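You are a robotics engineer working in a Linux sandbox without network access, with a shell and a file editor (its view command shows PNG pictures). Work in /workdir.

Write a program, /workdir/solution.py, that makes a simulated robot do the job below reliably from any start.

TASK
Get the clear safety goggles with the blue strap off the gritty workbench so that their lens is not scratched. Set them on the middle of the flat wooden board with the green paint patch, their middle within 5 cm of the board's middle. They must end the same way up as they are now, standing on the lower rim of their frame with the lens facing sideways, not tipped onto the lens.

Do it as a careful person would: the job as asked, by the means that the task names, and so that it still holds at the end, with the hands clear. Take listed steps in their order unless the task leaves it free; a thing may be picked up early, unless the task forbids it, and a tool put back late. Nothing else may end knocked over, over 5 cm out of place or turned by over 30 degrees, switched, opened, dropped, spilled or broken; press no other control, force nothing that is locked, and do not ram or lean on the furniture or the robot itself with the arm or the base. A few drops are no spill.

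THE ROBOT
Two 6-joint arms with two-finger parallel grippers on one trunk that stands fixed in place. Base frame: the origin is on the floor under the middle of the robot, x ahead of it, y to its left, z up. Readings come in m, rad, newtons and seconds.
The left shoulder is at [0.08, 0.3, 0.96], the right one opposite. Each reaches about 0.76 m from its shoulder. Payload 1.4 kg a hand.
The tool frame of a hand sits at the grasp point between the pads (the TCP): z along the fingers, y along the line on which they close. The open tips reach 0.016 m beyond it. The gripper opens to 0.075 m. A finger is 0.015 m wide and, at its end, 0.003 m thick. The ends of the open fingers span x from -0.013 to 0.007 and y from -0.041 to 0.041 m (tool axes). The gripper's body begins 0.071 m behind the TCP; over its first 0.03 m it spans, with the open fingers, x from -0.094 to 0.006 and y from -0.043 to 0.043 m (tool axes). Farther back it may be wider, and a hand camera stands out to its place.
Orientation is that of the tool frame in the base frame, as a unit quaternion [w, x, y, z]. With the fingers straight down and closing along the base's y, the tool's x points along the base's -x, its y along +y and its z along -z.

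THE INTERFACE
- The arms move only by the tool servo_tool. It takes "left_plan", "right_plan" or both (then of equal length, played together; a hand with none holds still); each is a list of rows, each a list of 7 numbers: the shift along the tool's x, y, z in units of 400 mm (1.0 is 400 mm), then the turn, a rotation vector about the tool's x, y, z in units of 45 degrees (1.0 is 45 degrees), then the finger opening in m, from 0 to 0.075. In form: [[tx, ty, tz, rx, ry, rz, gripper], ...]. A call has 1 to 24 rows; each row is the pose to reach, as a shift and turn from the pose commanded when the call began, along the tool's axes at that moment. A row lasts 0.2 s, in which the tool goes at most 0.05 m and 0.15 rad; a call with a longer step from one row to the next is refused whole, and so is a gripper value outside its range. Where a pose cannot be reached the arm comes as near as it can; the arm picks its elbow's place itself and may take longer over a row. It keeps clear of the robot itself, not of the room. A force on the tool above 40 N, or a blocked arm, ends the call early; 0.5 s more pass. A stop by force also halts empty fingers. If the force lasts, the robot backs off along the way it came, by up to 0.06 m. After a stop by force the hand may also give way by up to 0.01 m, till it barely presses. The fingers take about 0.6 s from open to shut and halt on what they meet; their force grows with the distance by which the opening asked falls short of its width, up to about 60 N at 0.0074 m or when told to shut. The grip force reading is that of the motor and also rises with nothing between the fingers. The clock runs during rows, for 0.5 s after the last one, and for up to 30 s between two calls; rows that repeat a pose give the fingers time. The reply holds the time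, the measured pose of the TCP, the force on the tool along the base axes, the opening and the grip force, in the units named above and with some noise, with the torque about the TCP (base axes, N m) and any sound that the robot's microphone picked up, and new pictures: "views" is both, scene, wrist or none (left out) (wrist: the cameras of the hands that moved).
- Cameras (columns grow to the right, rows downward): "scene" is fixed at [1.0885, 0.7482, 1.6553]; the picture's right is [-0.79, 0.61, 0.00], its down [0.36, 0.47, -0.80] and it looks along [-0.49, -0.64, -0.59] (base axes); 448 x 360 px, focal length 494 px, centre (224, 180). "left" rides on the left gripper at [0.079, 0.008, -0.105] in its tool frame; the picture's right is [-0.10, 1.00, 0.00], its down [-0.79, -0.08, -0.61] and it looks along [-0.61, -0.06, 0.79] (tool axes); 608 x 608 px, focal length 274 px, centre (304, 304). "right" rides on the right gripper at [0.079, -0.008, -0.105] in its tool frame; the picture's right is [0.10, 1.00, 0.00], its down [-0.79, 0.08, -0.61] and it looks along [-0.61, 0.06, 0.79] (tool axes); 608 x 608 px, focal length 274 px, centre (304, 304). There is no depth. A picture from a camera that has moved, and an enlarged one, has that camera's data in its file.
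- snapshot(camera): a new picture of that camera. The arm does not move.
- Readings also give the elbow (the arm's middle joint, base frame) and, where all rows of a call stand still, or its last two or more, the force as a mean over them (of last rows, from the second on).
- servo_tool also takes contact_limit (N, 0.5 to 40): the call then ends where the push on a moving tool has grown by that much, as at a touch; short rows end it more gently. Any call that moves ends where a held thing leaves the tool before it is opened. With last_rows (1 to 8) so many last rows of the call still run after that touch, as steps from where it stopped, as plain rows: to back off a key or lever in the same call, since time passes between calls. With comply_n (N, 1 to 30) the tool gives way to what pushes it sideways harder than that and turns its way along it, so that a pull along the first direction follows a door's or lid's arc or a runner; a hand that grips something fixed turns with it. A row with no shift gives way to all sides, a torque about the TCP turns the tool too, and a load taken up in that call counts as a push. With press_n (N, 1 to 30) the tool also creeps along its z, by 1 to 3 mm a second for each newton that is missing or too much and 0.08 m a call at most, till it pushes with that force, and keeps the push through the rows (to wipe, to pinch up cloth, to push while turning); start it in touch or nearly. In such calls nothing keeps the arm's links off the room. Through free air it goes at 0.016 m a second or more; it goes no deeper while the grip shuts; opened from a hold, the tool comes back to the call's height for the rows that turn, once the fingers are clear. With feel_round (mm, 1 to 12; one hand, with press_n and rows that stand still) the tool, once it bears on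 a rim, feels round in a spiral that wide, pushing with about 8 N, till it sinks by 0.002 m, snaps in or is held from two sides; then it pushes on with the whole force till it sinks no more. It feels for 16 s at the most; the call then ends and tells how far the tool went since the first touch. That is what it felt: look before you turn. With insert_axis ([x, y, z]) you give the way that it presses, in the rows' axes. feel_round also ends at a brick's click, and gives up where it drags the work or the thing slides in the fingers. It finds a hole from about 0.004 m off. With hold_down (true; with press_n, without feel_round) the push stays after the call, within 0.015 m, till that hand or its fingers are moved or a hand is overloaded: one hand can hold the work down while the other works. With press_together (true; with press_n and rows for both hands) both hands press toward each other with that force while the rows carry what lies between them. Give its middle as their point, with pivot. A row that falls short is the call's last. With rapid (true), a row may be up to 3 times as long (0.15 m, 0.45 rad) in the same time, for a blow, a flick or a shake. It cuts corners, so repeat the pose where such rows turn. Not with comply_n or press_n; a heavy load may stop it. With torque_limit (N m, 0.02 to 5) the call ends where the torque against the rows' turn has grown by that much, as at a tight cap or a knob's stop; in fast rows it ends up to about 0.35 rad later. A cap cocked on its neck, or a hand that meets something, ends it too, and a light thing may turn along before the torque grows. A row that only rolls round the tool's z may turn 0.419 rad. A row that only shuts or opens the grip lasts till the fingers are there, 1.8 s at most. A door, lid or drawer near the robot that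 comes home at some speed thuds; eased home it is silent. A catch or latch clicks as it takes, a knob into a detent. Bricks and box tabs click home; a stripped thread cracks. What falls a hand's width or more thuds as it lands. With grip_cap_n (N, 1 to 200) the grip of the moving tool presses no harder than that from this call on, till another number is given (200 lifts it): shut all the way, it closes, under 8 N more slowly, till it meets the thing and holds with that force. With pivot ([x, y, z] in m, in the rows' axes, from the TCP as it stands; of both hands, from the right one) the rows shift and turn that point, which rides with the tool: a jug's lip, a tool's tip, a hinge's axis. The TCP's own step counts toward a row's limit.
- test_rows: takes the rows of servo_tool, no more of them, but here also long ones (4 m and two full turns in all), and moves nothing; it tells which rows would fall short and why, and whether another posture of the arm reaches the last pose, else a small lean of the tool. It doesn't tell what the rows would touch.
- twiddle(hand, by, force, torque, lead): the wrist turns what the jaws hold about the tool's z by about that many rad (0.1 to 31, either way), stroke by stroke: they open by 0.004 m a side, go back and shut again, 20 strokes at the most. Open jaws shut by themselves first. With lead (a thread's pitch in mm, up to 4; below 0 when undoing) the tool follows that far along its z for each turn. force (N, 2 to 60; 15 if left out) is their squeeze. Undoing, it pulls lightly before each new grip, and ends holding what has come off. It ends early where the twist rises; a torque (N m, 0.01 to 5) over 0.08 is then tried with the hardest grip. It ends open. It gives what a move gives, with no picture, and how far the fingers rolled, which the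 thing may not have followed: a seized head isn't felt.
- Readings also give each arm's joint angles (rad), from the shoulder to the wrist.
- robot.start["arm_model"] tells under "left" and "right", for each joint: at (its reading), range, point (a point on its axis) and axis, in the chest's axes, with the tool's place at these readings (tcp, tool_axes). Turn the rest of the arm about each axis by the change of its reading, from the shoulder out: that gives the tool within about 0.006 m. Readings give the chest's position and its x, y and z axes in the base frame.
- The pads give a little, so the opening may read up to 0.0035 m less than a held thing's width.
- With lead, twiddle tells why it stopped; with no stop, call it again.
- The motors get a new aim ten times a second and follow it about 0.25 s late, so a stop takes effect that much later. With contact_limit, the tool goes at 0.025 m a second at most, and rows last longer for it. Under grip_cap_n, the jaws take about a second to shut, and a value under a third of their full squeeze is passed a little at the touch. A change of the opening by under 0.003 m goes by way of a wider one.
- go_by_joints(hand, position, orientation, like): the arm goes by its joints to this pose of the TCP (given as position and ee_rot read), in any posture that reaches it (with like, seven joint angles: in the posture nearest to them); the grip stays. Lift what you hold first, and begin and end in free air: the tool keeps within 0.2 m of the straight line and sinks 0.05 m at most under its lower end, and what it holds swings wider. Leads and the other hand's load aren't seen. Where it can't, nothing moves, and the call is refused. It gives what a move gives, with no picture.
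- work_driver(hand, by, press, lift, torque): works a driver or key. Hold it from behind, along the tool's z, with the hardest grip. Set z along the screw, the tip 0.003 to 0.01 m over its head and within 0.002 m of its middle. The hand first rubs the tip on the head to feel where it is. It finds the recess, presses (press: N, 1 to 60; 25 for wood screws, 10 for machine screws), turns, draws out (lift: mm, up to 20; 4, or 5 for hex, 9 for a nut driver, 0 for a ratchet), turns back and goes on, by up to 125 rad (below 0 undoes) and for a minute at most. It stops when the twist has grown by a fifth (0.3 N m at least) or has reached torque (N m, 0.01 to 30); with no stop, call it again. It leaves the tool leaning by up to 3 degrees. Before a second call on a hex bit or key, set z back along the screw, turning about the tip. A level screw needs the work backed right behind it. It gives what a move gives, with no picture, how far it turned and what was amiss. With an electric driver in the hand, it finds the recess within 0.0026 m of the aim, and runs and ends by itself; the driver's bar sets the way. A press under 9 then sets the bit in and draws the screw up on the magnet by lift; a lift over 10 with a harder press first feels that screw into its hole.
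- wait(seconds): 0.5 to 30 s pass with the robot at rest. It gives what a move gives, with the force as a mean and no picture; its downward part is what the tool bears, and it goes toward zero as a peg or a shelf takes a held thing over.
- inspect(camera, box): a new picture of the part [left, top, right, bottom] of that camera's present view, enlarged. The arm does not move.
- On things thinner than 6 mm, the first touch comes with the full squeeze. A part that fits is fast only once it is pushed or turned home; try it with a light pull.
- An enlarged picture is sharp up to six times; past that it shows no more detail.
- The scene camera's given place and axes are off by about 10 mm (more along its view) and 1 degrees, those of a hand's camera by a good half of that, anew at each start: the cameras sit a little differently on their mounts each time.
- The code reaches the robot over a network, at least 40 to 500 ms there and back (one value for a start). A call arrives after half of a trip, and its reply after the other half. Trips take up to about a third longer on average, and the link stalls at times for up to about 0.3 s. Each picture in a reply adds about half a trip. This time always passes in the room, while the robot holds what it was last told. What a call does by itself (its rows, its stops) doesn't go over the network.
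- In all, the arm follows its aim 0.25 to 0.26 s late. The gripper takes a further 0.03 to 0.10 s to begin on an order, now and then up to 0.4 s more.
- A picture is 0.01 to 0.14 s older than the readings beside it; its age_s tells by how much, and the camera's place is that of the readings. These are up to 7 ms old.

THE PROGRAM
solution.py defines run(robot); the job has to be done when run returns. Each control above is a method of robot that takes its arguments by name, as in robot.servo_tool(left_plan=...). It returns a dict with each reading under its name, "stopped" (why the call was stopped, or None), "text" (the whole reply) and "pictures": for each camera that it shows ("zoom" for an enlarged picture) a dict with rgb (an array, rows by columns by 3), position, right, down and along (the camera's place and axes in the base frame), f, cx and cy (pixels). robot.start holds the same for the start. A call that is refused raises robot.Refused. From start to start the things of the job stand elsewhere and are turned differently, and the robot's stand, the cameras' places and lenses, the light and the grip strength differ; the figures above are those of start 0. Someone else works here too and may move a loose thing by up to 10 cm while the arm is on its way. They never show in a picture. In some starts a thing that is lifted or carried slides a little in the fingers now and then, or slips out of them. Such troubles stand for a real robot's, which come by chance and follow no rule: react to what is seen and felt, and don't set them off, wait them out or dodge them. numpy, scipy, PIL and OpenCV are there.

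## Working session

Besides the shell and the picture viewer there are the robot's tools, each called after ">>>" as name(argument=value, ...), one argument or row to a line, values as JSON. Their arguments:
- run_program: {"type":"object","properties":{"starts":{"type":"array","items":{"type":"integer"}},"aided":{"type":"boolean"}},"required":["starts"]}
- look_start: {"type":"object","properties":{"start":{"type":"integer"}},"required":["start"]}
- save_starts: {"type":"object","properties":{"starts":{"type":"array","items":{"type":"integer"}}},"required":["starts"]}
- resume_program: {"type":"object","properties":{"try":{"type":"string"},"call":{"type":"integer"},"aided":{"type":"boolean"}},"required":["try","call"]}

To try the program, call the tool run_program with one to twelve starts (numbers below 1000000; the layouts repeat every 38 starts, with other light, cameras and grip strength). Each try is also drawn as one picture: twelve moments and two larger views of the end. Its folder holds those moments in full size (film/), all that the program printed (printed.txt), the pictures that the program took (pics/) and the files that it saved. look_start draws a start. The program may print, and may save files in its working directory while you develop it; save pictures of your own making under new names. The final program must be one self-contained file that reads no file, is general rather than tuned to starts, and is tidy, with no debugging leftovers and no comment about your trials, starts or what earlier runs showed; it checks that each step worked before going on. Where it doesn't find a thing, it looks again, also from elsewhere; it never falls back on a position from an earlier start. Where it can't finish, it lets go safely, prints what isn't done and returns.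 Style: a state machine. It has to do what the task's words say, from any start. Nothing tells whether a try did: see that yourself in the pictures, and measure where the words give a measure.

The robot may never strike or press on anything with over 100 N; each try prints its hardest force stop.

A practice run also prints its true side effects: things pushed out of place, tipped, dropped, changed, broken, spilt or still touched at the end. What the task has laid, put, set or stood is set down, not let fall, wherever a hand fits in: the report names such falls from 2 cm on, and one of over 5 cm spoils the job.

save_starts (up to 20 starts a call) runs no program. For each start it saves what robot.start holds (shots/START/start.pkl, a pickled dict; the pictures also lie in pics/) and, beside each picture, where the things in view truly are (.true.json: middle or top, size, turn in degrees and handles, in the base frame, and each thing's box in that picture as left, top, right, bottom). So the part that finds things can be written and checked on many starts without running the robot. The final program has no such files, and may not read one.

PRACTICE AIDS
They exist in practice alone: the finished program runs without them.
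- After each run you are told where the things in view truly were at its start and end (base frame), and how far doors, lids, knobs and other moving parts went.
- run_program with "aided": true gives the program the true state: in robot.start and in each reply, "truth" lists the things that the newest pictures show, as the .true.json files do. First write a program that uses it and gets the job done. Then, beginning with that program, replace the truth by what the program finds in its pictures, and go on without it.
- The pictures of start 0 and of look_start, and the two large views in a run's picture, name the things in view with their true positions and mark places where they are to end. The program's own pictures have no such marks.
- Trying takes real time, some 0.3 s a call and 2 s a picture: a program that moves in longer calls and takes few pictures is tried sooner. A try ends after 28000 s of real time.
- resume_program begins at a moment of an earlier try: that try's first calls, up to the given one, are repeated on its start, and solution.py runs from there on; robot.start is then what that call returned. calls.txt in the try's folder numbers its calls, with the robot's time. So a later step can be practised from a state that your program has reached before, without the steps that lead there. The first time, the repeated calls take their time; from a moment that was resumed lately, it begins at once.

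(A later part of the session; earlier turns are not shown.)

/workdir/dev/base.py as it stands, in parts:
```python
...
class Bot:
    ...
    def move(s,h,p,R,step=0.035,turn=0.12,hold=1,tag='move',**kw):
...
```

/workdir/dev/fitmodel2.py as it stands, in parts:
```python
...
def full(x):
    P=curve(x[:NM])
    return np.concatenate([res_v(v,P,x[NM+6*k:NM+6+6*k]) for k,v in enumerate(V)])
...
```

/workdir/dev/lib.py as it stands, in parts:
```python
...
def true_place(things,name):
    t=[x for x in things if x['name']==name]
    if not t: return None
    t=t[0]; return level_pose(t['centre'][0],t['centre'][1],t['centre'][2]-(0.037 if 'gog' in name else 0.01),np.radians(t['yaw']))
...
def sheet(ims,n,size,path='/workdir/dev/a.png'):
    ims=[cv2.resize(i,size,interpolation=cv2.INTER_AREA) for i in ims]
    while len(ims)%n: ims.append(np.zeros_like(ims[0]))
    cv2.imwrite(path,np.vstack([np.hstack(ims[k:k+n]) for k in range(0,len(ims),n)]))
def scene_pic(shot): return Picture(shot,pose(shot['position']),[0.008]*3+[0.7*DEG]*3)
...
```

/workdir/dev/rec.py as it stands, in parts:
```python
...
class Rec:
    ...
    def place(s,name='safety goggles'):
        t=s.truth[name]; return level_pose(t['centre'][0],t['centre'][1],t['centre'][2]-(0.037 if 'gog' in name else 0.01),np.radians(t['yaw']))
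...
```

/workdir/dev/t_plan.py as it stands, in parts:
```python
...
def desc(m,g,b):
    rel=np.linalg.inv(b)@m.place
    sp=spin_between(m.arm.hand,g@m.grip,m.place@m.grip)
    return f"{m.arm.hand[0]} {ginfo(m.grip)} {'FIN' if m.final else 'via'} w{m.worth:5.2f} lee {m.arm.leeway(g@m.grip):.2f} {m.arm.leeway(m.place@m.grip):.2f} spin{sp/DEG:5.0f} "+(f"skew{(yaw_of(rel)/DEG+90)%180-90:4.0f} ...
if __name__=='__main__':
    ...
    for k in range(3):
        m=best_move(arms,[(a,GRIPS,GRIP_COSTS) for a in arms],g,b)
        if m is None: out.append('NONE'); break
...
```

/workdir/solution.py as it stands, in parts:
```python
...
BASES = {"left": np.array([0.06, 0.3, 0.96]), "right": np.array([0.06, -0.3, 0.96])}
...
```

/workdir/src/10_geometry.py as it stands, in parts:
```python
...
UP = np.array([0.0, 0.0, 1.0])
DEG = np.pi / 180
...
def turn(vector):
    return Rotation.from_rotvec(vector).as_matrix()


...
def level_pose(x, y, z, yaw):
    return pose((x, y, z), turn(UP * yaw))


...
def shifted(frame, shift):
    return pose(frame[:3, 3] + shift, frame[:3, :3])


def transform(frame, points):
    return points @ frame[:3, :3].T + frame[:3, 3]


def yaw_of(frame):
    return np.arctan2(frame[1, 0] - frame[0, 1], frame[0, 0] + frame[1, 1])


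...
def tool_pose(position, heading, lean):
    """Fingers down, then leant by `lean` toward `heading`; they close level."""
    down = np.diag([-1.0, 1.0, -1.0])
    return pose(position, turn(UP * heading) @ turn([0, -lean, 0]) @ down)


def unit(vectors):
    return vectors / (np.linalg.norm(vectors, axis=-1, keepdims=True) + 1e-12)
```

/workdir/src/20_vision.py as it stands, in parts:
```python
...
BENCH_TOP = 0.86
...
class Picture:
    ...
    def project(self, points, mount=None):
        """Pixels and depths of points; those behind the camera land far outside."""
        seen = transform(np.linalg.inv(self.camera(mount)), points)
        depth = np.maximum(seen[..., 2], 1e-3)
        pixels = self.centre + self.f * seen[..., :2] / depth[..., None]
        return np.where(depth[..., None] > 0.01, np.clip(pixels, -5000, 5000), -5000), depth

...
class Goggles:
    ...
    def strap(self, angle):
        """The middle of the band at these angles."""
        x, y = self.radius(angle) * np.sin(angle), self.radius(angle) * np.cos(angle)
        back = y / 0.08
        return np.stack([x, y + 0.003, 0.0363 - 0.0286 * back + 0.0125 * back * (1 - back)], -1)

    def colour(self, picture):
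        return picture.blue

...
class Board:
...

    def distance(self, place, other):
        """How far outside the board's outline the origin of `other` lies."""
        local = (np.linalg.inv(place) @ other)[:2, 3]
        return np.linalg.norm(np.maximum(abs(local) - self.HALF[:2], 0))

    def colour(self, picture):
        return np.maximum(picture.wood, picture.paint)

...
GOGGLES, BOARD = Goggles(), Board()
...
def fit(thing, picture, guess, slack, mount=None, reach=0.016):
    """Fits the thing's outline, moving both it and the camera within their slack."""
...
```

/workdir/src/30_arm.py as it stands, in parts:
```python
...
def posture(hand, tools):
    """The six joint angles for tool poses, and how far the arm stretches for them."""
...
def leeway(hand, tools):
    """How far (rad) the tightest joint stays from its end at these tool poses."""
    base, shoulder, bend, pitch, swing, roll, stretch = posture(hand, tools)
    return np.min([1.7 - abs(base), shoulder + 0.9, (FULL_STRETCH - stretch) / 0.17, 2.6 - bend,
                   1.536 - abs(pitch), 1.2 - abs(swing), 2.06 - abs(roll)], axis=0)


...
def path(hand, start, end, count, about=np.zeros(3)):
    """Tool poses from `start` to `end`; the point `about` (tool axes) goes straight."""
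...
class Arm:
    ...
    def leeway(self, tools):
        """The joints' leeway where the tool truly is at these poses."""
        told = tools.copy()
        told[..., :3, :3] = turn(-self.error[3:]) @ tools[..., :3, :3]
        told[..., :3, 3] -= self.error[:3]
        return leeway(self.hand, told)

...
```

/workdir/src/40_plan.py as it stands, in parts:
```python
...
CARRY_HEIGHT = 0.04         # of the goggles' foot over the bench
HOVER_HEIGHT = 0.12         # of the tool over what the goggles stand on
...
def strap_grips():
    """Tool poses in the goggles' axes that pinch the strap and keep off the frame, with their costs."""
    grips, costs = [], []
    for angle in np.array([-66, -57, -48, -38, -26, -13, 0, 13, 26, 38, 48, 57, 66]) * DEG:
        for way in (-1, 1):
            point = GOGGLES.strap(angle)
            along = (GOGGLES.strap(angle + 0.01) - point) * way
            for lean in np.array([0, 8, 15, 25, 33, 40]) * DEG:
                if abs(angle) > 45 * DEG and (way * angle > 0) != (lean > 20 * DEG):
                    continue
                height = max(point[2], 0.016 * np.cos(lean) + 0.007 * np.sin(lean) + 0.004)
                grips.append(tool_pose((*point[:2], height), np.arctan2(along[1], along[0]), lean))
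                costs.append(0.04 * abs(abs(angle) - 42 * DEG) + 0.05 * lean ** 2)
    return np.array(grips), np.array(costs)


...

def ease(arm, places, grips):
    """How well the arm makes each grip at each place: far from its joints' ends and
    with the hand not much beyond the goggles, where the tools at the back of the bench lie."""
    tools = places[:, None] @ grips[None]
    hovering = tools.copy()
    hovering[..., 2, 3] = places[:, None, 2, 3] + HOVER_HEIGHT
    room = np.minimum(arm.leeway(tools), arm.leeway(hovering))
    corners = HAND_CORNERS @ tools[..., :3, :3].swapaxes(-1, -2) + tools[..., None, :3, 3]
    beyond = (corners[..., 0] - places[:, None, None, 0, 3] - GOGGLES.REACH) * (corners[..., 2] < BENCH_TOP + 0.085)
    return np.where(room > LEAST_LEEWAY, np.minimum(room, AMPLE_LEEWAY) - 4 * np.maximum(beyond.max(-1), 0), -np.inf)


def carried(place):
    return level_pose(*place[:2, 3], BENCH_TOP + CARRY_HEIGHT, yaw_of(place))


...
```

View /workdir/dev/a.png

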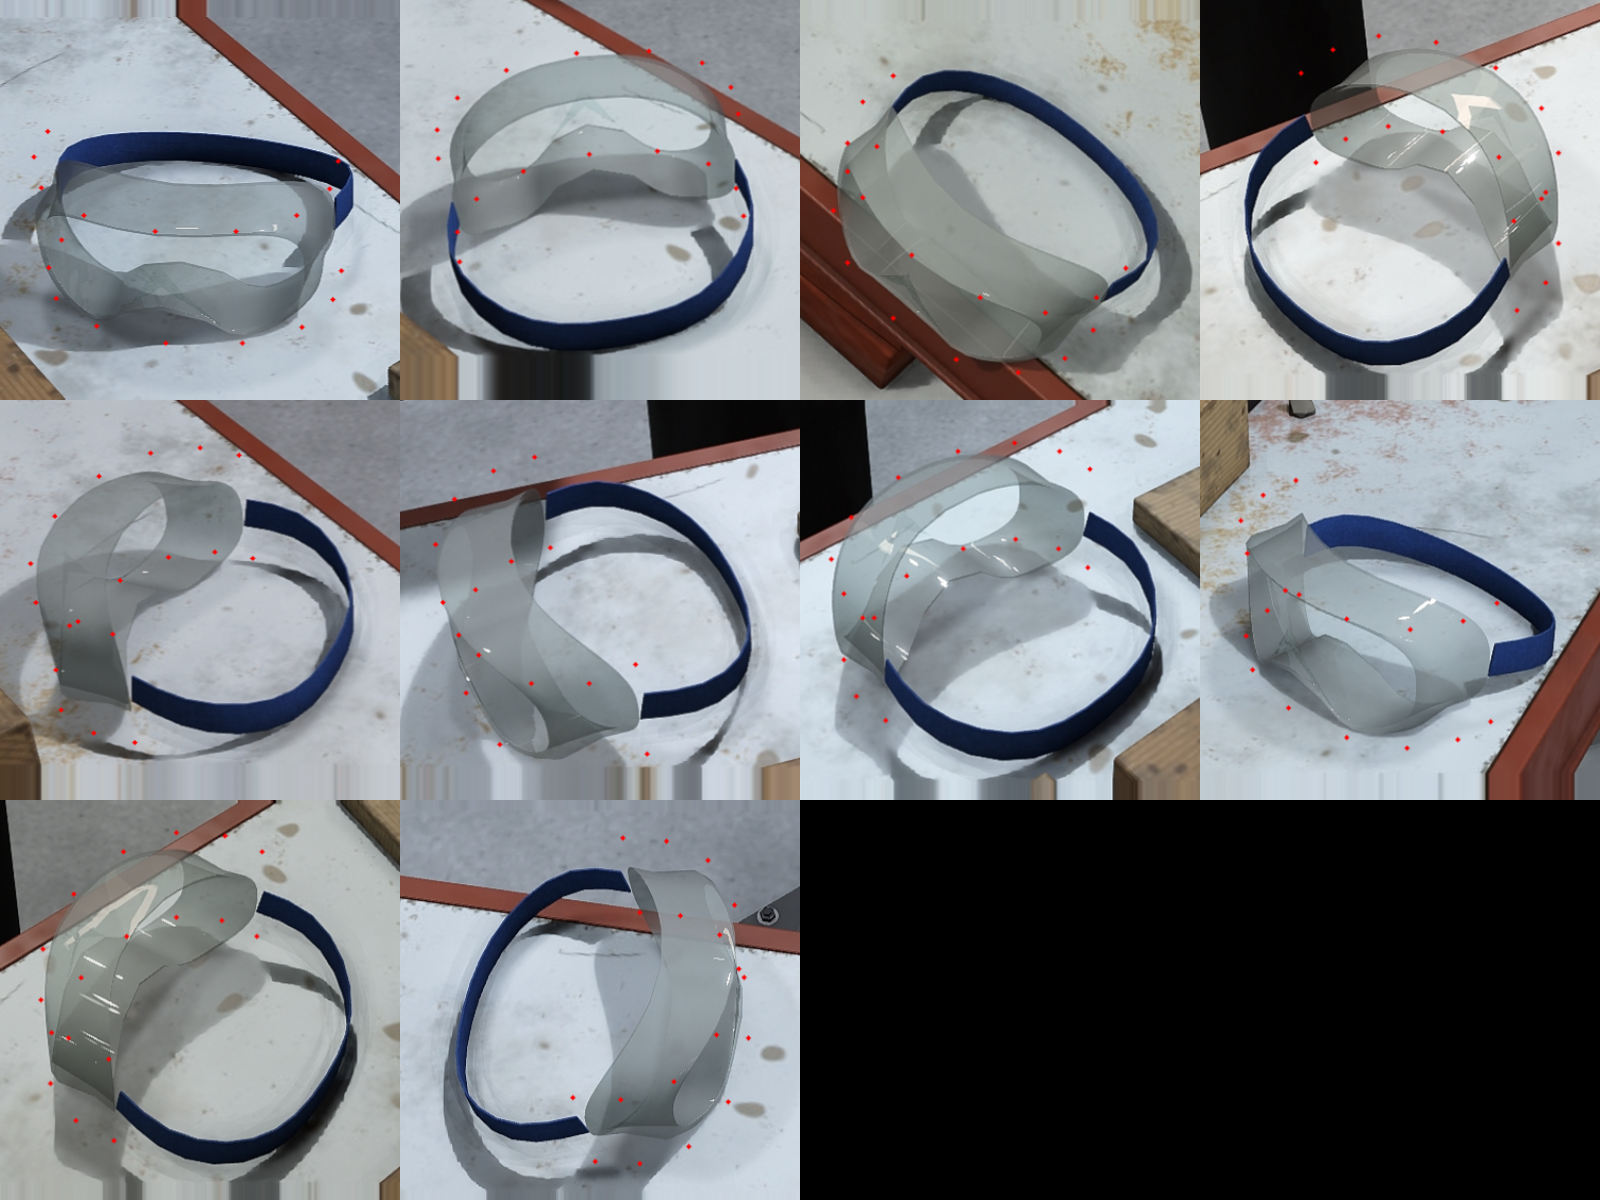

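```bash
cd /workdir; cat > dev/t_frame.py <<'E'
exec(open('/workdir/dev/lib.py').read())
H=[(0.077,-0.006,0.03),(0.076,-0.008,0.048),(0.070,-0.018,0.061),(0.056,-0.030,0.069),(0.03,-0.045,0.074),(0,-0.05,0.075),
   (0.082,-0.04,0.035),(0.081,-0.04,0.055),(0.068,-0.057,0.069),(0.04,-0.074,0.075),(0,-0.08,0.076),
   (0.072,-0.014,0.016),(0.055,-0.025,0.002),(0.04,-0.04,0.0),(0.072,-0.048,0.014),(0.045,-0.066,0.002),(0,-0.078,0.025)]
FR=np.array([(s*x,y,z) for x,y,z in H for s in (-1,1)])
if __name__=='__main__':
  ims=[]
  for s in [0,2,10,11,14,17,20,21,25,37]:
    L=pickle.load(open(f'runs/005_start{s}/log.pkl','rb'))
    for t,r in L:
        if t=='zoomg':
            sh=r['pictures']['zoom']; pic=scene_pic(sh); tp=true_place(r['truth'],'safety goggles')
            f=fit(GOGGLES,pic,tp,[0.0005]*3+[0.3*DEG]*3,reach=0.025)
            im=sh['rgb'][...,::-1].copy()
            P=pic.project(transform(f.place,FR),f.mount)[0]
            for k,u in enumerate(P): cv2.circle(im,(int(u[0]),int(u[1])),2,(0,0,255) if k<12 else (0,160,0) if k<22 else (0,255,255),-1)
            c=pic.project(transform(f.place,np.array([[0,0,0.035]])),f.mount); w=int(0.11*pic.f/c[1][0]); c=c[0][0]
            ims.append(cv2.getRectSubPix(im,(2*w,2*w),(float(c[0]),float(c[1]))))
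  sheet(ims[:8],4,(400,400))
E
python3 dev/t_frame.py
```

```text
(no output)
```

View /workdir/dev/a.png

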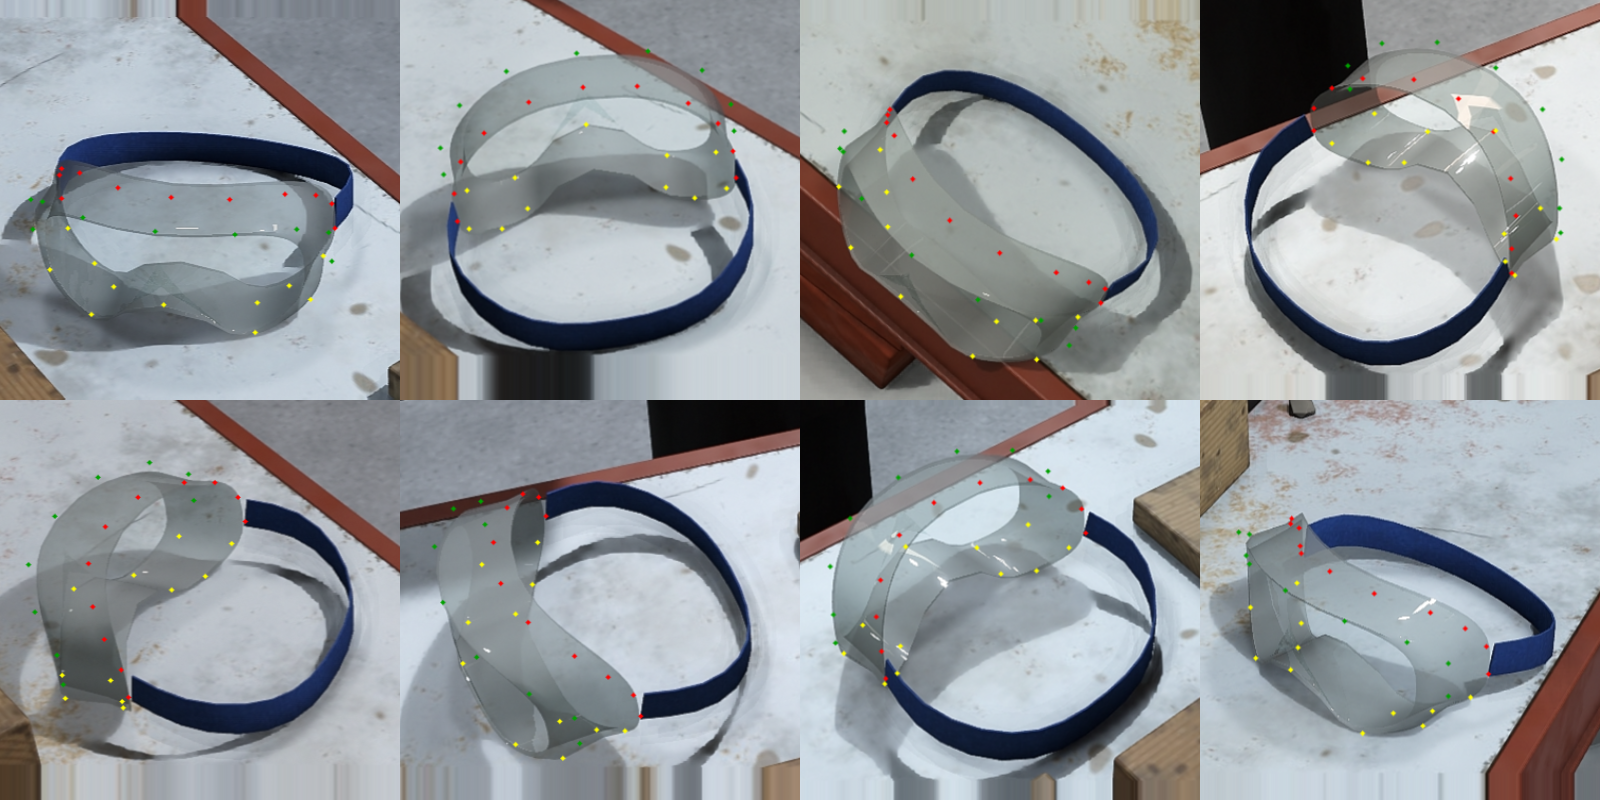

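```bash
cd /workdir; cat > dev/t_clear.py <<'E'
exec(open('/workdir/dev/lib.py').read())
from scipy.spatial import ConvexHull, cKDTree
rear=[(0.072,-0.014,0.016),(0.077,-0.005,0.03),(0.076,-0.006,0.048),(0.068,-0.012,0.059),(0.054,-0.022,0.068),(0.03,-0.037,0.073),(0,-0.042,0.074)]
front=[(0.072,-0.048,0.014),(0.081,-0.04,0.03),(0.08,-0.04,0.05),(0.074,-0.048,0.06),(0.064,-0.056,0.067),(0.038,-0.072,0.073),(0,-0.078,0.075)]
def dens(c): c=np.array(c); t=np.linspace(0,len(c)-1,50); return np.stack([np.interp(t,np.arange(len(c)),c[:,k]) for k in range(3)],1)
a,b=dens(rear),dens(front); F=np.concatenate([a+(b-a)*s for s in np.linspace(0,1,15)]); F=np.r_[F,F*[-1,1,1]]
def box(lo,hi): return np.array([(x,y,z) for x in (lo[0],hi[0]) for y in (lo[1],hi[1]) for z in (lo[2],hi[2])])
def hand(o):
    P=[]
    for s in (-1,1):
        f=[(0.0066,0,0.015),(-0.0012,0,0.0155),(-0.0093,0,0.009),(-0.032,0,-0.024),(0.006,0.003,0.016),(0.004,0.0064,-0.006),(0.002,0.018,-0.031),(0.006,0,-0.031)]
        g=[(-0.032,0,-0.024),(0.002,0.018,-0.031),(0.006,0,-0.031),(-0.065,0,-0.071),(0.006,0,-0.071),(0.006,0.025,-0.071),(-0.065,0.02,-0.071)]
        for q in (f,g): P.append((np.array(q)+[0,o/2,0])*[1,s,1])
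    P+=[box((-0.094,-0.045,-0.101),(0.006,0.045,-0.071)),box((-0.094,-0.05,-0.2),(0.006,0.05,-0.101)),box((0,-0.016,-0.125),(0.079,0.016,-0.1)),box((0.068,-0.022,-0.125),(0.097,0.022,-0.092))]
    return [ConvexHull(p).equations for p in P]
def sd(H,pts): return [ (pts@e[:,:3].T+e[:,3]).max(1).min() for e in H]
def gp(angle,way,lean,skew=0):
    point=GOGGLES.strap(angle); along=(GOGGLES.strap(angle+0.01)-point)*way
    height=max(point[2],0.016*np.cos(lean)+0.007*np.sin(lean)+0.004)
    return tool_pose((*point[:2],height),np.arctan2(along[1],along[0])+skew,lean)
if __name__=='__main__':
  for o in (0.045,0.032):
    H=hand(o)
    for way,nm in ((-1,'away'),(1,'toward')):
        print('opening',o,nm,'leans 0 8 15 25 33 40 45')
        for a in (13,26,38,48,57,66,75):
            row=[]
            for l in (0,8,15,25,33,40,45):
                G=gp(a*DEG,way,l*DEG)
                d=np.min([sd(H,transform(np.linalg.inv(shifted(G,UP*h)),F)) for h in np.arange(0,0.08,0.01)],0)
                row.append(f"{d.min()*1000:4.0f}{'ffffbwsc'[d.argmin()]}")
            print(a,*row)
E
python3 dev/t_clear.py
```

```text
opening 0.045 away leans 0 8 15 25 33 40 45
13   44f   41f   37f   33f   29f   29f   27f
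26   41b   37b   34b   29f   25b   22b   20f
38   39b   34b   30b   23b   18b   14b   10b
48   38b   32b   27b   19b   13b    8b    4f
57   40b   33b   27b   18b   10b    5f    0f
66   31f   29f   26f   20f   12f    5f   -1f
75   19f   18f   15f   12f    9f    3f   -1f
opening 0.045 toward leans 0 8 15 25 33 40 45
13   36b   41b   45b   42f   39f   38f   35f
26   31b   36b   40b   46b   45f   42f   41f
38   26b   31b   37b   44b   46f   47f   48f
48   17f   23f   28f   32f   33f   34f   35f
57    9f   14f   17f   20f   21f   22f   23f
66    3f    4f    5f    6f    7f    8f    9f
75    1f    3f    4f    5f    7f    7f    7f
opening 0.032 away leans 0 8 15 25 33 40 45
13   46b   43b   41b   36b   32f   31f   30f
26   41b   37b   34b   29b   25b   22b   20b
38   39b   34b   30b   23b   18b   14b   10b
48   38b   32b   27b   19b   13b    8b    6b
57   40b   33b   27b   18b   10b    6b    3f
66   31f   30f   27f   20f   12b    6f    1f
75   20f   19f   16f   12f    8f    3f   -1f
opening 0.032 toward leans 0 8 15 25 33 40 45
13   36b   41b   45b   45f   42f   39f   39f
26   31b   36b   40b   46b   49f   46f   44f
38   26b   31b   37b   44b   50b   52f   53f
48   22f   28f   33f   37f   39f   39f   41f
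57   14f   18f   22f   25f   26f   27f   28f
66    4f    7f    9f   11f   12f   13f   14f
75    1f    2f    3f    5f    6f    6f    6f
```

```bash
cd /workdir; python3 - <<'E'
s=open('src/40_plan.py').read()
old=s[s.index('    for angle in np.array([-66'):s.index('    return np.array(grips), np.array(costs)')]
new='''    for angle in np.array([-74, -66, -57, -48, -38, -26, -13, 0, 13, 26, 38, 48, 57, 66, 74]) * DEG:
        for way in (-1, 1):
            point = GOGGLES.strap(angle)
            along = (GOGGLES.strap(angle + 0.01) - point) * way
            for lean in np.array([0, 8, 16, 25, 33, 40]) * DEG:
                fingers_touch = way * angle > 50 * DEG + lean / 5
                body_touches = -way * angle > 45 * DEG and lean > 35 * DEG
                if not (fingers_touch or body_touches):
                    height = max(point[2], 0.016 * np.cos(lean) + 0.007 * np.sin(lean) + 0.004)
                    grips.append(tool_pose((*point[:2], height), np.arctan2(along[1], along[0]), lean))
                    costs.append(0.04 * abs(abs(angle) - 42 * DEG) + 0.07 * lean ** 2)
'''
s=s.replace(old,new)
s=s.replace('''def ease(arm, places, grips):''','''def hovering(hand, tools, places):
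    """Tool poses over these at hover height, leant a little farther outward to spare reach."""
    outward = unit((tools[..., :3, 3] - BASES[hand]) * [1, 1, 0])
    extra = np.clip(42 * DEG - np.arcsin((tools[..., :3, 2] * outward).sum(-1, keepdims=True)), 0, 15 * DEG)
    vectors = extra * np.cross(outward, UP)
    result = tools.copy()
    result[..., :3, :3] = turn(vectors.reshape(-1, 3)).reshape(*vectors.shape, 3) @ tools[..., :3, :3]
    result[..., 2, 3] = places[..., 2, 3] + HOVER_HEIGHT
    return result


def ease(arm, places, grips):''')
s=s.replace('''    hovering = tools.copy()
    hovering[..., 2, 3] = places[:, None, 2, 3] + HOVER_HEIGHT
    room = np.minimum(arm.leeway(tools), arm.leeway(hovering))
''','''    raised = tools.copy()
    raised[..., 2, 3] += BENCH_TOP + CARRY_HEIGHT - places[:, None, 2, 3]
    room = np.minimum(arm.leeway(raised), arm.leeway(hovering(arm.hand, tools, places[:, None])))
''')
open('src/40_plan.py','w').write(s)
s=open('dev/t_plan.py').read()
s=s.replace("lee {m.arm.leeway(g@m.grip):.2f} {m.arm.leeway(m.place@m.grip):.2f}","lee {m.arm.leeway(carried(g)@m.grip):.2f} {m.arm.leeway(carried(m.place)@m.grip):.2f}")
open('dev/t_plan.py','w').write(s)
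E
python3 dev/t_plan.py
```

```text
0 NONE 1.0
1 r a -38 aw l  0 FIN w 0.20 lee 0.33 0.23 spin   97 skew   0 off -0,0 1.0
2 l a -38 aw l 25 FIN w 0.18 lee 0.26 0.87 spin   32 skew   0 off 0,0 0.6
4 l a -38 aw l 33 FIN w 0.17 lee 0.32 0.92 spin    1 skew   0 off 0,0 0.5
6 r a -57 aw l 16 via w 0.06 lee 0.20 0.27 spin  109 0.50,-0.02 || l a  38 to l 25 FIN w 0.18 lee 0.26 0.65 spin  -50 skew   0 off 0,0 1.4
7 r a  38 to l 16 FIN w 0.19 lee 0.66 0.20 spin   60 skew -10 off -7,0 0.5
8 r a -38 to l 16 via w 0.07 lee 0.43 0.20 spin  -20 0.48,0.01 || l a  48 aw l  8 FIN w 0.19 lee 0.21 0.26 spin  -24 skew  10 off -7,0 1.5
9 r a  48 to l  0 FIN w 0.19 lee 0.23 0.24 spin  170 skew -10 off -7,0 0.8
10 r a -66 aw l 33 via w 0.03 lee 0.23 0.32 spin  104 0.55,-0.05 || l a  26 to l 40 FIN w 0.15 lee 0.19 0.24 spin  -30 skew   0 off 0,0 1.6
11 r a  48 aw l  8 via w 0.06 lee 0.22 0.26 spin  -36 0.50,-0.04 || l a  38 aw l 33 FIN w 0.17 lee 0.27 0.77 spin   26 skew   0 off -0,0 1.2
12 r a  38 aw l  8 FIN w 0.20 lee 0.46 0.20 spin  -39 skew   0 off 0,0 0.8
13 r a  48 to l 40 FIN w 0.14 lee 0.35 0.19 spin  150 skew -20 off 10,0 0.8
14 r a -57 aw l 25 via w-0.02 lee 0.46 0.24 spin  -48 0.55,-0.10 || l a -26 aw l 40 FIN w 0.08 lee 0.13 0.72 spin   29 skew   0 off 0,0 1.5
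15 r a  38 to l 25 FIN w 0.18 lee 0.39 0.27 spin  122 skew   0 off -0,-0 0.6
16 l a -38 to l 33 FIN w 0.17 lee 0.23 0.30 spin   96 skew -20 off 10,0 0.4
17 r a -48 aw l 25 FIN w 0.18 lee 0.82 0.22 spin   13 skew  20 off -10,0 0.6
19 r a  48 aw l 25 FIN w 0.17 lee 0.61 0.23 spin  -60 skew   0 off 0,0 0.8
20 l a -66 aw l 33 FIN w 0.04 lee 0.08 0.27 spin   79 skew   0 off 0,0 0.4
21 r a  38 to l  0 via w 0.06 lee 0.20 0.22 spin   10 0.50,-0.01 || l a  48 aw l 25 FIN w 0.18 lee 0.24 0.23 spin   94 skew   0 off 0,0 1.7
22 r a  13 to l 40 FIN w 0.12 lee 0.21 0.18 spin  121 skew -20 off 10,0 0.9
23 r a -38 to l  8 via w 0.08 lee 0.36 0.22 spin  -46 0.49,0.00 || l a  38 aw l  8 FIN w 0.20 lee 0.23 0.51 spin   34 skew   0 off 0,0 1.4
24 r a  48 to l  0 FIN w 0.20 lee 0.28 0.21 spin  109 skew   0 off 0,-0 0.4
25 l a -57 aw l 33 FIN w 0.05 lee 0.09 0.43 spin  -28 skew   0 off 0,-0 0.5
26 l a -48 aw l 25 FIN w 0.18 lee 0.46 0.29 spin  -50 skew  10 off 7,0 0.5
27 r a -38 to l 40 FIN w 0.16 lee 0.40 0.25 spin   35 skew -20 off 10,0 1.0
28 r a -38 aw l 40 FIN w 0.16 lee 0.48 0.21 spin  128 skew   0 off 0,0 0.7
29 l a -57 aw l 25 FIN w 0.18 lee 0.35 0.72 spin   70 skew   0 off 0,0 0.4
30 l a  74 aw l 33 FIN w 0.13 lee 0.18 0.50 spin  115 skew -10 off 7,0 0.7
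31 r a  26 aw l 40 FIN w 0.15 lee 0.42 0.21 spin   16 skew   0 off 0,-0 1.0
32 r a -48 aw l 16 via w 0.07 lee 0.29 0.33 spin   77 0.44,-0.04 || l a -38 to l  0 FIN w 0.20 lee 0.23 0.38 spin   93 skew   0 off 0,0 1.8
33 r a  48 to l  0 FIN w 0.19 lee 0.23 0.26 spin  158 skew -10 off 7,0 0.6
35 r a  38 aw l  0 via w 0.07 lee 0.28 0.24 spin  -25 0.50,-0.02 || l a  38 aw l 25 FIN w 0.18 lee 0.24 0.68 spin   45 skew   0 off 0,0 1.0
36 l a -66 aw l 16 FIN w 0.18 lee 0.28 0.61 spin   54 skew   0 off 0,0 0.4
37 l a  74 aw l 33 FIN w 0.08 lee 0.12 0.22 spin  -19 skew   0 off -0,0 0.6
```

```bash
cd /workdir; cat > src/40_plan.py <<'E'

# ---------------------------------------------------------------------------
# Choosing a hand, a grip on the strap and a place to set the goggles down
# ---------------------------------------------------------------------------

CARRY_HEIGHT = 0.04         # of the goggles' foot over the bench
HOVER_HEIGHT = 0.12         # of the tool over what the goggles stand on
LEAST_LEEWAY, AMPLE_LEEWAY = 0.03, 0.22
RELAY_COST = 0.1
HAND_CORNERS = np.array([(x, side * y, z) for side in (-1, 1) for x, y, z in (
    (0.0, 0.025, 0.016), (0.0, 0.04, -0.03), (-0.094, 0.043, -0.071), (0.1, 0.025, -0.105))])


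def strap_grips():
    """Tool poses in the goggles' axes that pinch the strap and keep off the frame, with their costs."""
    grips, costs = [], []
    for angle in np.array([-74, -66, -57, -48, -38, -26, -13, 0, 13, 26, 38, 48, 57, 66, 74]) * DEG:
        for way in (-1, 1):
            point = GOGGLES.strap(angle)
            along = (GOGGLES.strap(angle + 0.01) - point) * way
            for lean in np.array([0, 8, 16, 25, 33, 40]) * DEG:
                fingers_touch = way * angle > 50 * DEG + lean / 5
                body_touches = -way * angle > 45 * DEG and lean > 35 * DEG
                if not (fingers_touch or body_touches):
                    height = max(point[2], 0.016 * np.cos(lean) + 0.007 * np.sin(lean) + 0.004)
                    grips.append(tool_pose((*point[:2], height), np.arctan2(along[1], along[0]), lean))
                    costs.append(0.04 * abs(abs(angle) - 42 * DEG) + 0.07 * lean ** 2)
    return np.array(grips), np.array(costs)


GRIPS, GRIP_COSTS = strap_grips()


def carried(place):
    return level_pose(*place[:2, 3], BENCH_TOP + CARRY_HEIGHT, yaw_of(place))


def hovering(hand, tools, places):
    """Tool poses over these at hover height, leant a little farther outward to spare reach."""
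    outward = unit((tools[..., :3, 3] - BASES[hand]) * [1, 1, 0])
    extra = np.clip(42 * DEG - np.arcsin((tools[..., :3, 2] * outward).sum(-1, keepdims=True)), 0, 15 * DEG)
    vectors = extra * np.cross(outward, UP)
    result = tools.copy()
    result[..., :3, :3] = turn(vectors.reshape(-1, 3)).reshape(*vectors.shape, 3) @ tools[..., :3, :3]
    result[..., 2, 3] = places[..., 2, 3] + HOVER_HEIGHT
    return result


@dataclass
class Move:
    """One pick and set-down; `final` unless it only brings the goggles within better reach."""
    arm: Arm
    grip: np.ndarray
    place: np.ndarray
    final: bool
    worth: float


class Planner:
    """Weighs moves for the goggles and the board where they now lie.

    The bench is taken to be safe and free only from `front` to `back`, the
    strip that these two lie in: before it is the edge, behind it the tools.
    """

    def __init__(self, arms, goggles, board):
        self.arms, self.goggles, self.board = arms, goggles, board
        self.front = min(transform(goggles, GOGGLES.feet)[:, 0].min(), board[0, 3] - 0.03)
        self.back = max(goggles[0, 3] + GOGGLES.REACH, board[0, 3] + abs(board[0, :3]) @ BOARD.HALF)

    def places_on_board(self, offsets):
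        """Places along the board, with costs that favour frame and strap both resting on it."""
        places, costs = [], []
        for skew in np.arange(-50, 51, 10) * DEG:
            for along in offsets:
                for half_turn in (0, np.pi):
                    local = level_pose(0, along, BOARD.THICK, skew + half_turn)
                    across = transform(local, GOGGLES.feet)[:, 0]
                    local[0, 3] = -np.clip((across.min() + across.max()) / 2, -0.01, 0.01)
                    places.append(self.board @ local)
                    costs.append(0.01 * abs(skew) + 0.2 * max(abs(skew) - 20 * DEG, 0) + 1.5 * abs(along))
        return np.array(places), np.array(costs)

    def stopovers(self):
        """Places where the goggles can stand for a new grip, with their costs."""
        places, costs = map(list, self.places_on_board((-0.035, 0.035)))
        for y in np.linspace(self.goggles[1, 3], self.board[1, 3], 13):
            for yaw in np.arange(0, 360, 20) * DEG:
                for margin, cost in ((0.015, 0.04), (0.04, 0.0)):
                    x = self.front + margin - (GOGGLES.feet @ turn(UP * yaw).T)[:, 0].min()
                    if BOARD.distance(self.board, np.array([x, y, 0])) > GOGGLES.REACH + 0.02:
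                        places.append(level_pose(x, y, BENCH_TOP, yaw))
                        costs.append(cost + 2 * max(x + GOGGLES.REACH - self.back, 0))
        return np.array(places), np.array(costs)

    def ease(self, arm, places, grips):
        """How well the arm makes each grip at each place: with leeway, and clear of other things."""
        tools = places[:, None] @ grips[None]
        raised = tools.copy()
        raised[..., 2, 3] += BENCH_TOP + CARRY_HEIGHT - places[:, None, 2, 3]
        room = np.minimum(arm.leeway(raised), arm.leeway(hovering(arm.hand, tools, places[:, None])))
        corners = HAND_CORNERS @ tools[..., :3, :3].swapaxes(-1, -2) + tools[..., None, :3, 3]
        height = corners[..., 2] - BENCH_TOP
        among_tools = (corners[..., 0] - self.back) * (height < 0.085)
        at_board = (0.02 - BOARD.distance(self.board, corners)) * (height < BOARD.THICK)
        crowding = np.maximum(np.maximum(among_tools, 3 * at_board).max(-1), 0)
        return np.where(room > LEAST_LEEWAY, np.minimum(room, AMPLE_LEEWAY) - 4 * crowding, -np.inf)

    def best_move(self, options, with_stopover=True):
        """The best Move among `options`, triples of an arm, its grips and their costs, or None."""
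        targets, target_costs = self.places_on_board((-0.018, 0.0, 0.018))
        choices = [(targets, target_costs, np.full(len(targets), np.inf))]
        if with_stopover:
            stops, stop_costs = self.stopovers()
            onward = [np.minimum(self.ease(arm, stops, GRIPS),
                                 (self.ease(arm, targets, GRIPS) - target_costs[:, None]).max(0)) - GRIP_COSTS
                      for arm in self.arms]
            choices.append((stops, stop_costs + RELAY_COST, np.max(onward, axis=(0, 2))))
        moves = []
        for arm, grips, grip_costs in options:
            at_pick = self.ease(arm, self.goggles[None], grips)
            for places, costs, onward in choices:
                at_place = self.ease(arm, places, grips)
                weakest = np.minimum(np.minimum(at_pick, at_place) - grip_costs, onward[:, None])
                worth = 0.8 * weakest + 0.1 * (at_pick + at_place) - 0.2 * grip_costs - costs[:, None]
                for i, k in zip(*np.unravel_index(np.argsort(-worth, axis=None)[:100], worth.shape)):
                    if np.isfinite(worth[i, k]) and self.can_carry(arm, grips[k], places[i]):
                        moves.append(Move(arm, grips[k], places[i], places is targets, worth[i, k]))
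                        break
        return max(moves, key=lambda move: move.worth, default=None)

    def can_carry(self, arm, grip, place):
        way = path(arm.hand, carried(self.goggles) @ grip, carried(place) @ grip, 12, np.linalg.inv(grip)[:3, 3])
        return arm.leeway(way).min() > LEAST_LEEWAY

E
python3 - <<'E'
s=open('/workdir/src/20_vision.py').read()
old=s[s.index('    def distance(self, place, other):'):s.index('    def colour(self, picture):\n        return np.maximum')]
s=s.replace(old,'''    def distance(self, place, points):
        """How far outside the board's outline these points lie, seen from above."""
        local = transform(np.linalg.inv(place), points)[..., :2]
        return np.linalg.norm(np.maximum(abs(local) - self.HALF[:2], 0), axis=-1)

''')
open('/workdir/src/20_vision.py','w').write(s)
s=open('/workdir/dev/t_plan.py').read()
s=s.replace("best_move(arms,[(a,GRIPS,GRIP_COSTS) for a in arms],g,b)","Planner(arms,g,b).best_move([(a,GRIPS,GRIP_COSTS) for a in arms])")
s=s.replace('''f"{m.place[0,3]:.2f},{m.place[1,3]:.2f}")''','''f"{m.place[0,3]:.2f},{m.place[1,3]:.2f},{m.place[2,3]:.2f}")''')
open('/workdir/dev/t_plan.py','w').write(s)
E
python3 dev/t_plan.py
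```

```text
0 r a -38 to l 40 via w-0.06 lee 0.26 0.26 spin    6 0.60,-0.06,0.86 || l a  38 aw l 40 FIN w 0.02 lee 0.04 0.75 spin   46 skew   0 off 0,-0 1.6
1 r a -38 aw l  0 FIN w 0.22 lee 0.33 0.23 spin   97 skew   0 off -0,0 1.7
2 l a -38 aw l 25 FIN w 0.20 lee 0.26 0.87 spin   32 skew   0 off 0,0 1.1
4 l a -38 aw l 33 FIN w 0.19 lee 0.32 0.92 spin    1 skew   0 off 0,0 1.1
6 r a -38 aw l 25 via w 0.10 lee 0.23 0.38 spin   69 0.48,-0.02,0.86 || l a -48 aw l  0 FIN w 0.21 lee 0.21 0.41 spin  -10 skew   0 off 0,0 2.4
7 r a -38 to l 25 FIN w 0.20 lee 0.57 0.22 spin   70 skew   0 off 0,0 1.1
8 r a  48 aw l  0 via w 0.11 lee 0.41 0.24 spin    5 0.48,0.01,0.86 || l a  57 aw l 16 FIN w 0.20 lee 0.26 0.25 spin  111 skew -10 off -7,0 3.0
9 r a  48 to l  0 FIN w 0.21 lee 0.23 0.24 spin  170 skew -10 off -7,0 1.0
10 r a -66 aw l 33 via w 0.01 lee 0.23 0.29 spin  109 0.55,-0.05,0.86 || l a  26 to l 40 FIN w 0.15 lee 0.19 0.24 spin  -35 skew   0 off 0,0 2.2
11 r a  38 aw l 16 via w 0.07 lee 0.31 0.26 spin  -41 0.52,-0.05,0.86 || l a  48 aw l 33 FIN w 0.19 lee 0.22 0.84 spin   31 skew   0 off 0,0 1.9
12 r a  38 aw l  8 FIN w 0.21 lee 0.46 0.23 spin  -49 skew -10 off 7,-0 1.0
13 r a -57 aw l 33 FIN w 0.16 lee 0.79 0.22 spin   10 skew  20 off 10,18 1.0
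14 r a -48 aw l 16 via w 0.02 lee 0.47 0.21 spin  -13 0.53,-0.07,0.86 || l a  38 to l 40 FIN w 0.16 lee 0.21 0.60 spin   -6 skew   0 off 0,0 1.9
15 r a  38 to l 25 FIN w 0.20 lee 0.39 0.27 spin  122 skew   0 off 0,0 1.1
16 l a -38 to l 33 FIN w 0.19 lee 0.23 0.30 spin   96 skew -20 off 10,0 0.8
17 r a -48 aw l 25 FIN w 0.20 lee 0.82 0.22 spin   13 skew  20 off -10,0 0.7
19 r a  38 aw l 25 FIN w 0.20 lee 0.52 0.28 spin  -60 skew   0 off -0,0 1.0
20 r a  38 aw l 40 FIN w 0.07 lee 0.28 0.17 spin  -71 skew  30 off 9,-18 0.5
21 r a  38 aw l 25 via w 0.10 lee 0.54 0.21 spin    5 0.53,-0.03,0.86 || l a  38 aw l 33 FIN w 0.19 lee 0.23 0.24 spin   99 skew   0 off 0,0 2.9
22 r a -13 aw l 40 FIN w 0.14 lee 0.42 0.27 spin  121 skew -20 off 10,18 1.2
23 r a  38 to l  0 via w 0.10 lee 0.23 0.27 spin    9 0.47,0.00,0.86 || l a  48 aw l 16 FIN w 0.21 lee 0.23 0.54 spin  -21 skew   0 off 0,0 2.5
24 r a  38 to l  0 FIN w 0.22 lee 0.32 0.23 spin   99 skew -10 off -7,0 0.7
25 l a -57 aw l 33 FIN w 0.07 lee 0.09 0.43 spin  -28 skew   0 off 0,-0 1.2
26 l a -48 aw l 25 FIN w 0.20 lee 0.46 0.29 spin  -50 skew  10 off 7,0 1.0
27 r a -38 to l 40 FIN w 0.18 lee 0.40 0.25 spin   35 skew -20 off 10,0 1.4
28 r a -38 aw l 40 FIN w 0.18 lee 0.48 0.21 spin  128 skew   0 off 0,0 1.5
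29 l a -48 aw l 25 FIN w 0.20 lee 0.28 0.80 spin   70 skew   0 off -0,0 0.8
30 l a  74 aw l 33 FIN w 0.14 lee 0.18 0.44 spin  125 skew   0 off -0,0 1.3
31 r a  26 aw l 40 FIN w 0.17 lee 0.42 0.21 spin   16 skew   0 off 0,-0 1.2
32 r a -38 aw l 16 via w 0.11 lee 0.23 0.28 spin   97 0.46,-0.02,0.86 || l a -38 to l  0 FIN w 0.22 lee 0.24 0.38 spin   73 skew   0 off 0,0 3.2
33 r a  48 to l  0 FIN w 0.21 lee 0.23 0.26 spin  158 skew -10 off 7,0 1.0
35 r a  48 aw l  0 via w 0.07 lee 0.32 0.23 spin  -15 0.49,0.01,0.86 || l a  57 aw l 16 FIN w 0.20 lee 0.22 0.59 spin   35 skew   0 off 0,0 2.1
36 l a -57 aw l 16 FIN w 0.20 lee 0.23 0.67 spin   54 skew   0 off -0,0 0.7
37 r a  38 aw l  8 via w 0.11 lee 0.41 0.23 spin  -26 0.50,-0.02,0.86 || l a  48 aw l 25 FIN w 0.20 lee 0.26 0.59 spin    7 skew   0 off 0,0 1.7
```

```bash
cd /workdir; sed -i 's/for lean in np.array(\[0, 8, 16, 25, 33, 40\]) \* DEG:/for lean in np.array([0, 9, 18, 26, 33, 40, 46]) * DEG:/; s/body_touches = -way \* angle > 45 \* DEG and lean > 35 \* DEG/body_touches = lean > 35 * DEG and -way * angle > 240 * DEG - 4.9 * lean/; s/costs.append(0.04 \* abs(abs(angle) - 42 \* DEG) + 0.07 \* lean \*\* 2)/costs.append(0.04 * abs(abs(angle) - 42 * DEG) + 0.2 * lean ** 4)/' src/40_plan.py; grep -n "body_touches =\|costs.append(0.04" src/40_plan.py; python3 dev/t_plan.py | egrep "^(0|10|11|13|14|20|22|25|27|28|30|35) "
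```

```text
23:                body_touches = lean > 35 * DEG and -way * angle > 240 * DEG - 4.9 * lean
27:                    costs.append(0.04 * abs(abs(angle) - 42 * DEG) + 0.2 * lean ** 4)
0 r a  13 aw l 46 FIN w-0.06 lee 0.11 0.07 spin   52 skew   0 off 0,-18 1.0
10 r a -66 aw l 33 via w 0.00 lee 0.23 0.29 spin  109 0.55,-0.05,0.86 || l a  26 to l 40 FIN w 0.14 lee 0.19 0.24 spin  -35 skew   0 off 0,0 2.5
11 r a  38 aw l 18 via w 0.07 lee 0.36 0.21 spin  -41 0.52,-0.03,0.86 || l a  38 aw l 33 FIN w 0.20 lee 0.26 0.77 spin   31 skew   0 off 0,0 1.8
13 r a -57 aw l 33 FIN w 0.16 lee 0.79 0.22 spin   10 skew  20 off 10,18 1.0
14 r a -48 aw l 18 via w 0.01 lee 0.49 0.25 spin  -13 0.53,-0.07,0.86 || l a  38 to l 40 FIN w 0.14 lee 0.21 0.60 spin   -6 skew   0 off 0,0 1.9
20 r a  38 aw l 40 FIN w 0.05 lee 0.28 0.17 spin  -71 skew  30 off 9,-18 0.5
22 r a -13 aw l 40 FIN w 0.12 lee 0.42 0.27 spin  121 skew -20 off 10,18 1.2
25 l a -57 aw l 33 FIN w 0.07 lee 0.09 0.43 spin  -28 skew   0 off 0,-0 0.9
27 r a -38 to l 40 FIN w 0.17 lee 0.40 0.25 spin   35 skew -20 off 10,0 1.4
28 r a -38 aw l 40 FIN w 0.16 lee 0.48 0.21 spin  128 skew   0 off 0,0 1.4
30 l a  74 aw l 33 FIN w 0.14 lee 0.18 0.44 spin  125 skew   0 off -0,0 1.4
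35 r a  48 aw l  0 via w 0.07 lee 0.32 0.23 spin  -15 0.49,0.01,0.86 || l a  48 aw l 18 FIN w 0.21 lee 0.22 0.59 spin   35 skew   0 off 0,0 1.5
```

```bash
cd /workdir; python3 - <<'E'
s=open('src/40_plan.py').read()
s=s.replace('''    def places_on_board(self, offsets):
        """Places along the board, with costs that favour frame and strap both resting on it."""''','''    def places_on_board(self, offsets, offset_cost):
        """Places along the board, with costs that favour frame and strap both resting on it."""''')
s=s.replace("+ 1.5 * abs(along))","+ offset_cost * abs(along))")
s=s.replace("self.places_on_board((-0.035, 0.035)))","self.places_on_board((-0.055, -0.035, 0.035, 0.055), 0.5))")
s=s.replace("self.places_on_board((-0.018, 0.0, 0.018))","self.places_on_board((-0.018, 0.0, 0.018), 1.5)")
open('src/40_plan.py','w').write(s)
E
python3 dev/t_plan.py | egrep "^(0|10|11|13|14|20|22|25|27|28|30|35) "
cat > dev/t.py <<'E'
exec(open('/workdir/dev/lib.py').read())
for p,h,l in [((0.2,-0.4,1.05),0.3,0.3),((0.2,-0.4,1.05),0.3,0.5),((0.2,-0.4,1.05),0.5,0.6),((0.23,-0.42,1.05),0.45,0.6),((0.25,-0.42,1.05),0.5,0.6),((0.25,-0.45,1.05),0.5,0.6),((0.3,-0.2,1.13),0.1,0.5),((0.3,-0.2,1.13),0.3,0.5),((0.35,-0.36,1.13),0.7,0.55),((0.32,-0.15,1.15),0.2,0.45)]:
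    T=tool_pose(p,h,l); print(p,h,l,np.round(posture('right',T),2),round(float(leeway('right',T)),2))
for n in range(38):
    if os.path.exists(f'shots/{n}/start.pkl'):
        s=pickle.load(open(f'shots/{n}/start.pkl','rb')); print(n,np.round(s['pictures']['scene']['position'],2),round(s['pictures']['scene']['f']),end=' | ')
E
python3 dev/t.py
```

```text
0 r a  13 aw l 46 FIN w-0.06 lee 0.11 0.07 spin   52 skew   0 off 0,-18 1.2
10 r a -66 aw l 33 via w 0.00 lee 0.23 0.29 spin  109 0.55,-0.05,0.86 || l a  26 to l 40 FIN w 0.14 lee 0.19 0.24 spin  -35 skew   0 off 0,0 3.0
11 r a  38 aw l 18 via w 0.07 lee 0.36 0.21 spin  -41 0.52,-0.03,0.86 || l a  38 aw l 33 FIN w 0.20 lee 0.26 0.77 spin   31 skew   0 off 0,0 2.3
13 r a -57 aw l 33 FIN w 0.16 lee 0.79 0.22 spin   10 skew  20 off 10,18 1.2
14 r a -48 aw l 18 via w 0.01 lee 0.49 0.25 spin  -13 0.53,-0.07,0.86 || l a  38 to l 40 FIN w 0.14 lee 0.21 0.60 spin   -6 skew   0 off 0,0 2.3
20 r a  38 aw l 40 FIN w 0.05 lee 0.28 0.17 spin  -71 skew  30 off 9,-18 0.9
22 r a -13 aw l 40 FIN w 0.12 lee 0.42 0.27 spin  121 skew -20 off 10,18 1.7
25 l a -57 aw l 33 FIN w 0.07 lee 0.09 0.43 spin  -28 skew   0 off 0,-0 1.5
27 r a -38 to l 40 FIN w 0.17 lee 0.40 0.25 spin   35 skew -20 off 10,0 1.6
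28 r a -38 aw l 40 FIN w 0.16 lee 0.48 0.21 spin  128 skew   0 off 0,0 1.5
30 l a  74 aw l 33 FIN w 0.14 lee 0.18 0.44 spin  125 skew   0 off -0,0 1.6
35 r a  48 aw l  0 via w 0.07 lee 0.32 0.23 spin  -15 0.49,0.01,0.86 || l a  48 aw l 18 FIN w 0.21 lee 0.22 0.59 spin   35 skew   0 off 0,0 1.6
(0.2, -0.4, 1.05) 0.3 0.3 [-0.65 -0.39  1.59  1.52  0.24 -0.93  0.36] 0.01
(0.2, -0.4, 1.05) 0.3 0.5 [-0.84 -0.47  1.66  1.49  0.45 -1.09  0.35] 0.05
(0.2, -0.4, 1.05) 0.5 0.6 [-0.96 -0.42  1.65  1.6   0.6  -1.44  0.35] -0.06
(0.23, -0.42, 1.05) 0.45 0.6 [-0.89 -0.33  1.6   1.48  0.58 -1.29  0.36] 0.06
(0.25, -0.42, 1.05) 0.5 0.6 [-0.81 -0.27  1.56  1.44  0.58 -1.26  0.37] 0.09
(0.25, -0.45, 1.05) 0.5 0.6 [-0.91 -0.17  1.48  1.48  0.59 -1.37  0.38] 0.05
(0.3, -0.2, 1.13) 0.1 0.5 [ 0.45 -0.16  1.13  1.46 -0.16  0.31  0.44] 0.08
(0.3, -0.2, 1.13) 0.3 0.5 [ 0.41 -0.17  1.14  1.43 -0.05  0.1   0.43] 0.1
(0.35, -0.36, 1.13) 0.7 0.55 [-0.35  0.07  0.9   1.63  0.47 -0.98  0.46] -0.1
(0.32, -0.15, 1.15) 0.2 0.45 [ 0.56  0.1   0.76  1.61 -0.15  0.33  0.48] -0.08
0 [1.09 0.75 1.66] 494 | 1 [0.9  0.22 1.57] 494 | 2 [0.9  0.49 1.5 ] 494 | 4 [ 0.72 -0.37  1.63] 413 | 6 [ 0.79 -0.45  1.68] 333 | 7 [0.76 0.43 1.56] 494 | 8 [0.94 0.08 1.63] 447 | 9 [ 0.82 -0.35  1.61] 423 | 10 [ 0.08 -0.51  1.76] 330 | 11 [ 1.   -0.25  1.51] 490 | 12 [ 0.51 -0.52  1.68] 386 | 13 [ 0.66 -0.44  1.61] 414 | 14 [0.88 0.47 1.51] 494 | 15 [ 0.81 -0.08  1.62] 459 | 16 [ 0.92 -0.05  1.58] 494 | 17 [ 0.99 -0.23  1.49] 494 | 19 [0.74 0.23 1.65] 494 | 20 [ 0.9  -0.43  1.41] 494 | 21 [0.16 0.64 1.49] 398 | 22 [ 0.9  -0.44  1.51] 429 | 23 [0.87 0.02 1.7 ] 480 | 24 [ 0.89 -0.79  1.59] 494 | 25 [ 0.86 -0.39  1.52] 444 | 26 [ 0.71 -0.62  1.41] 494 | 27 [ 0.75 -0.46  1.6 ] 396 | 28 [0.04 0.29 1.69] 494 | 29 [ 0.63 -0.52  1.52] 494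 | 30 [0.84 0.14 1.64] 475 | 31 [ 0.4  -0.52  1.71] 421 | 32 [0.74 0.87 1.68] 494 | 33 [-0.11 -0.48  1.72] 428 | 35 [ 0.7  -0.54  1.51] 457 | 36 [-0.19 -0.63  1.82] 494 | 37 [0.89 0.12 1.67] 494 | 
```

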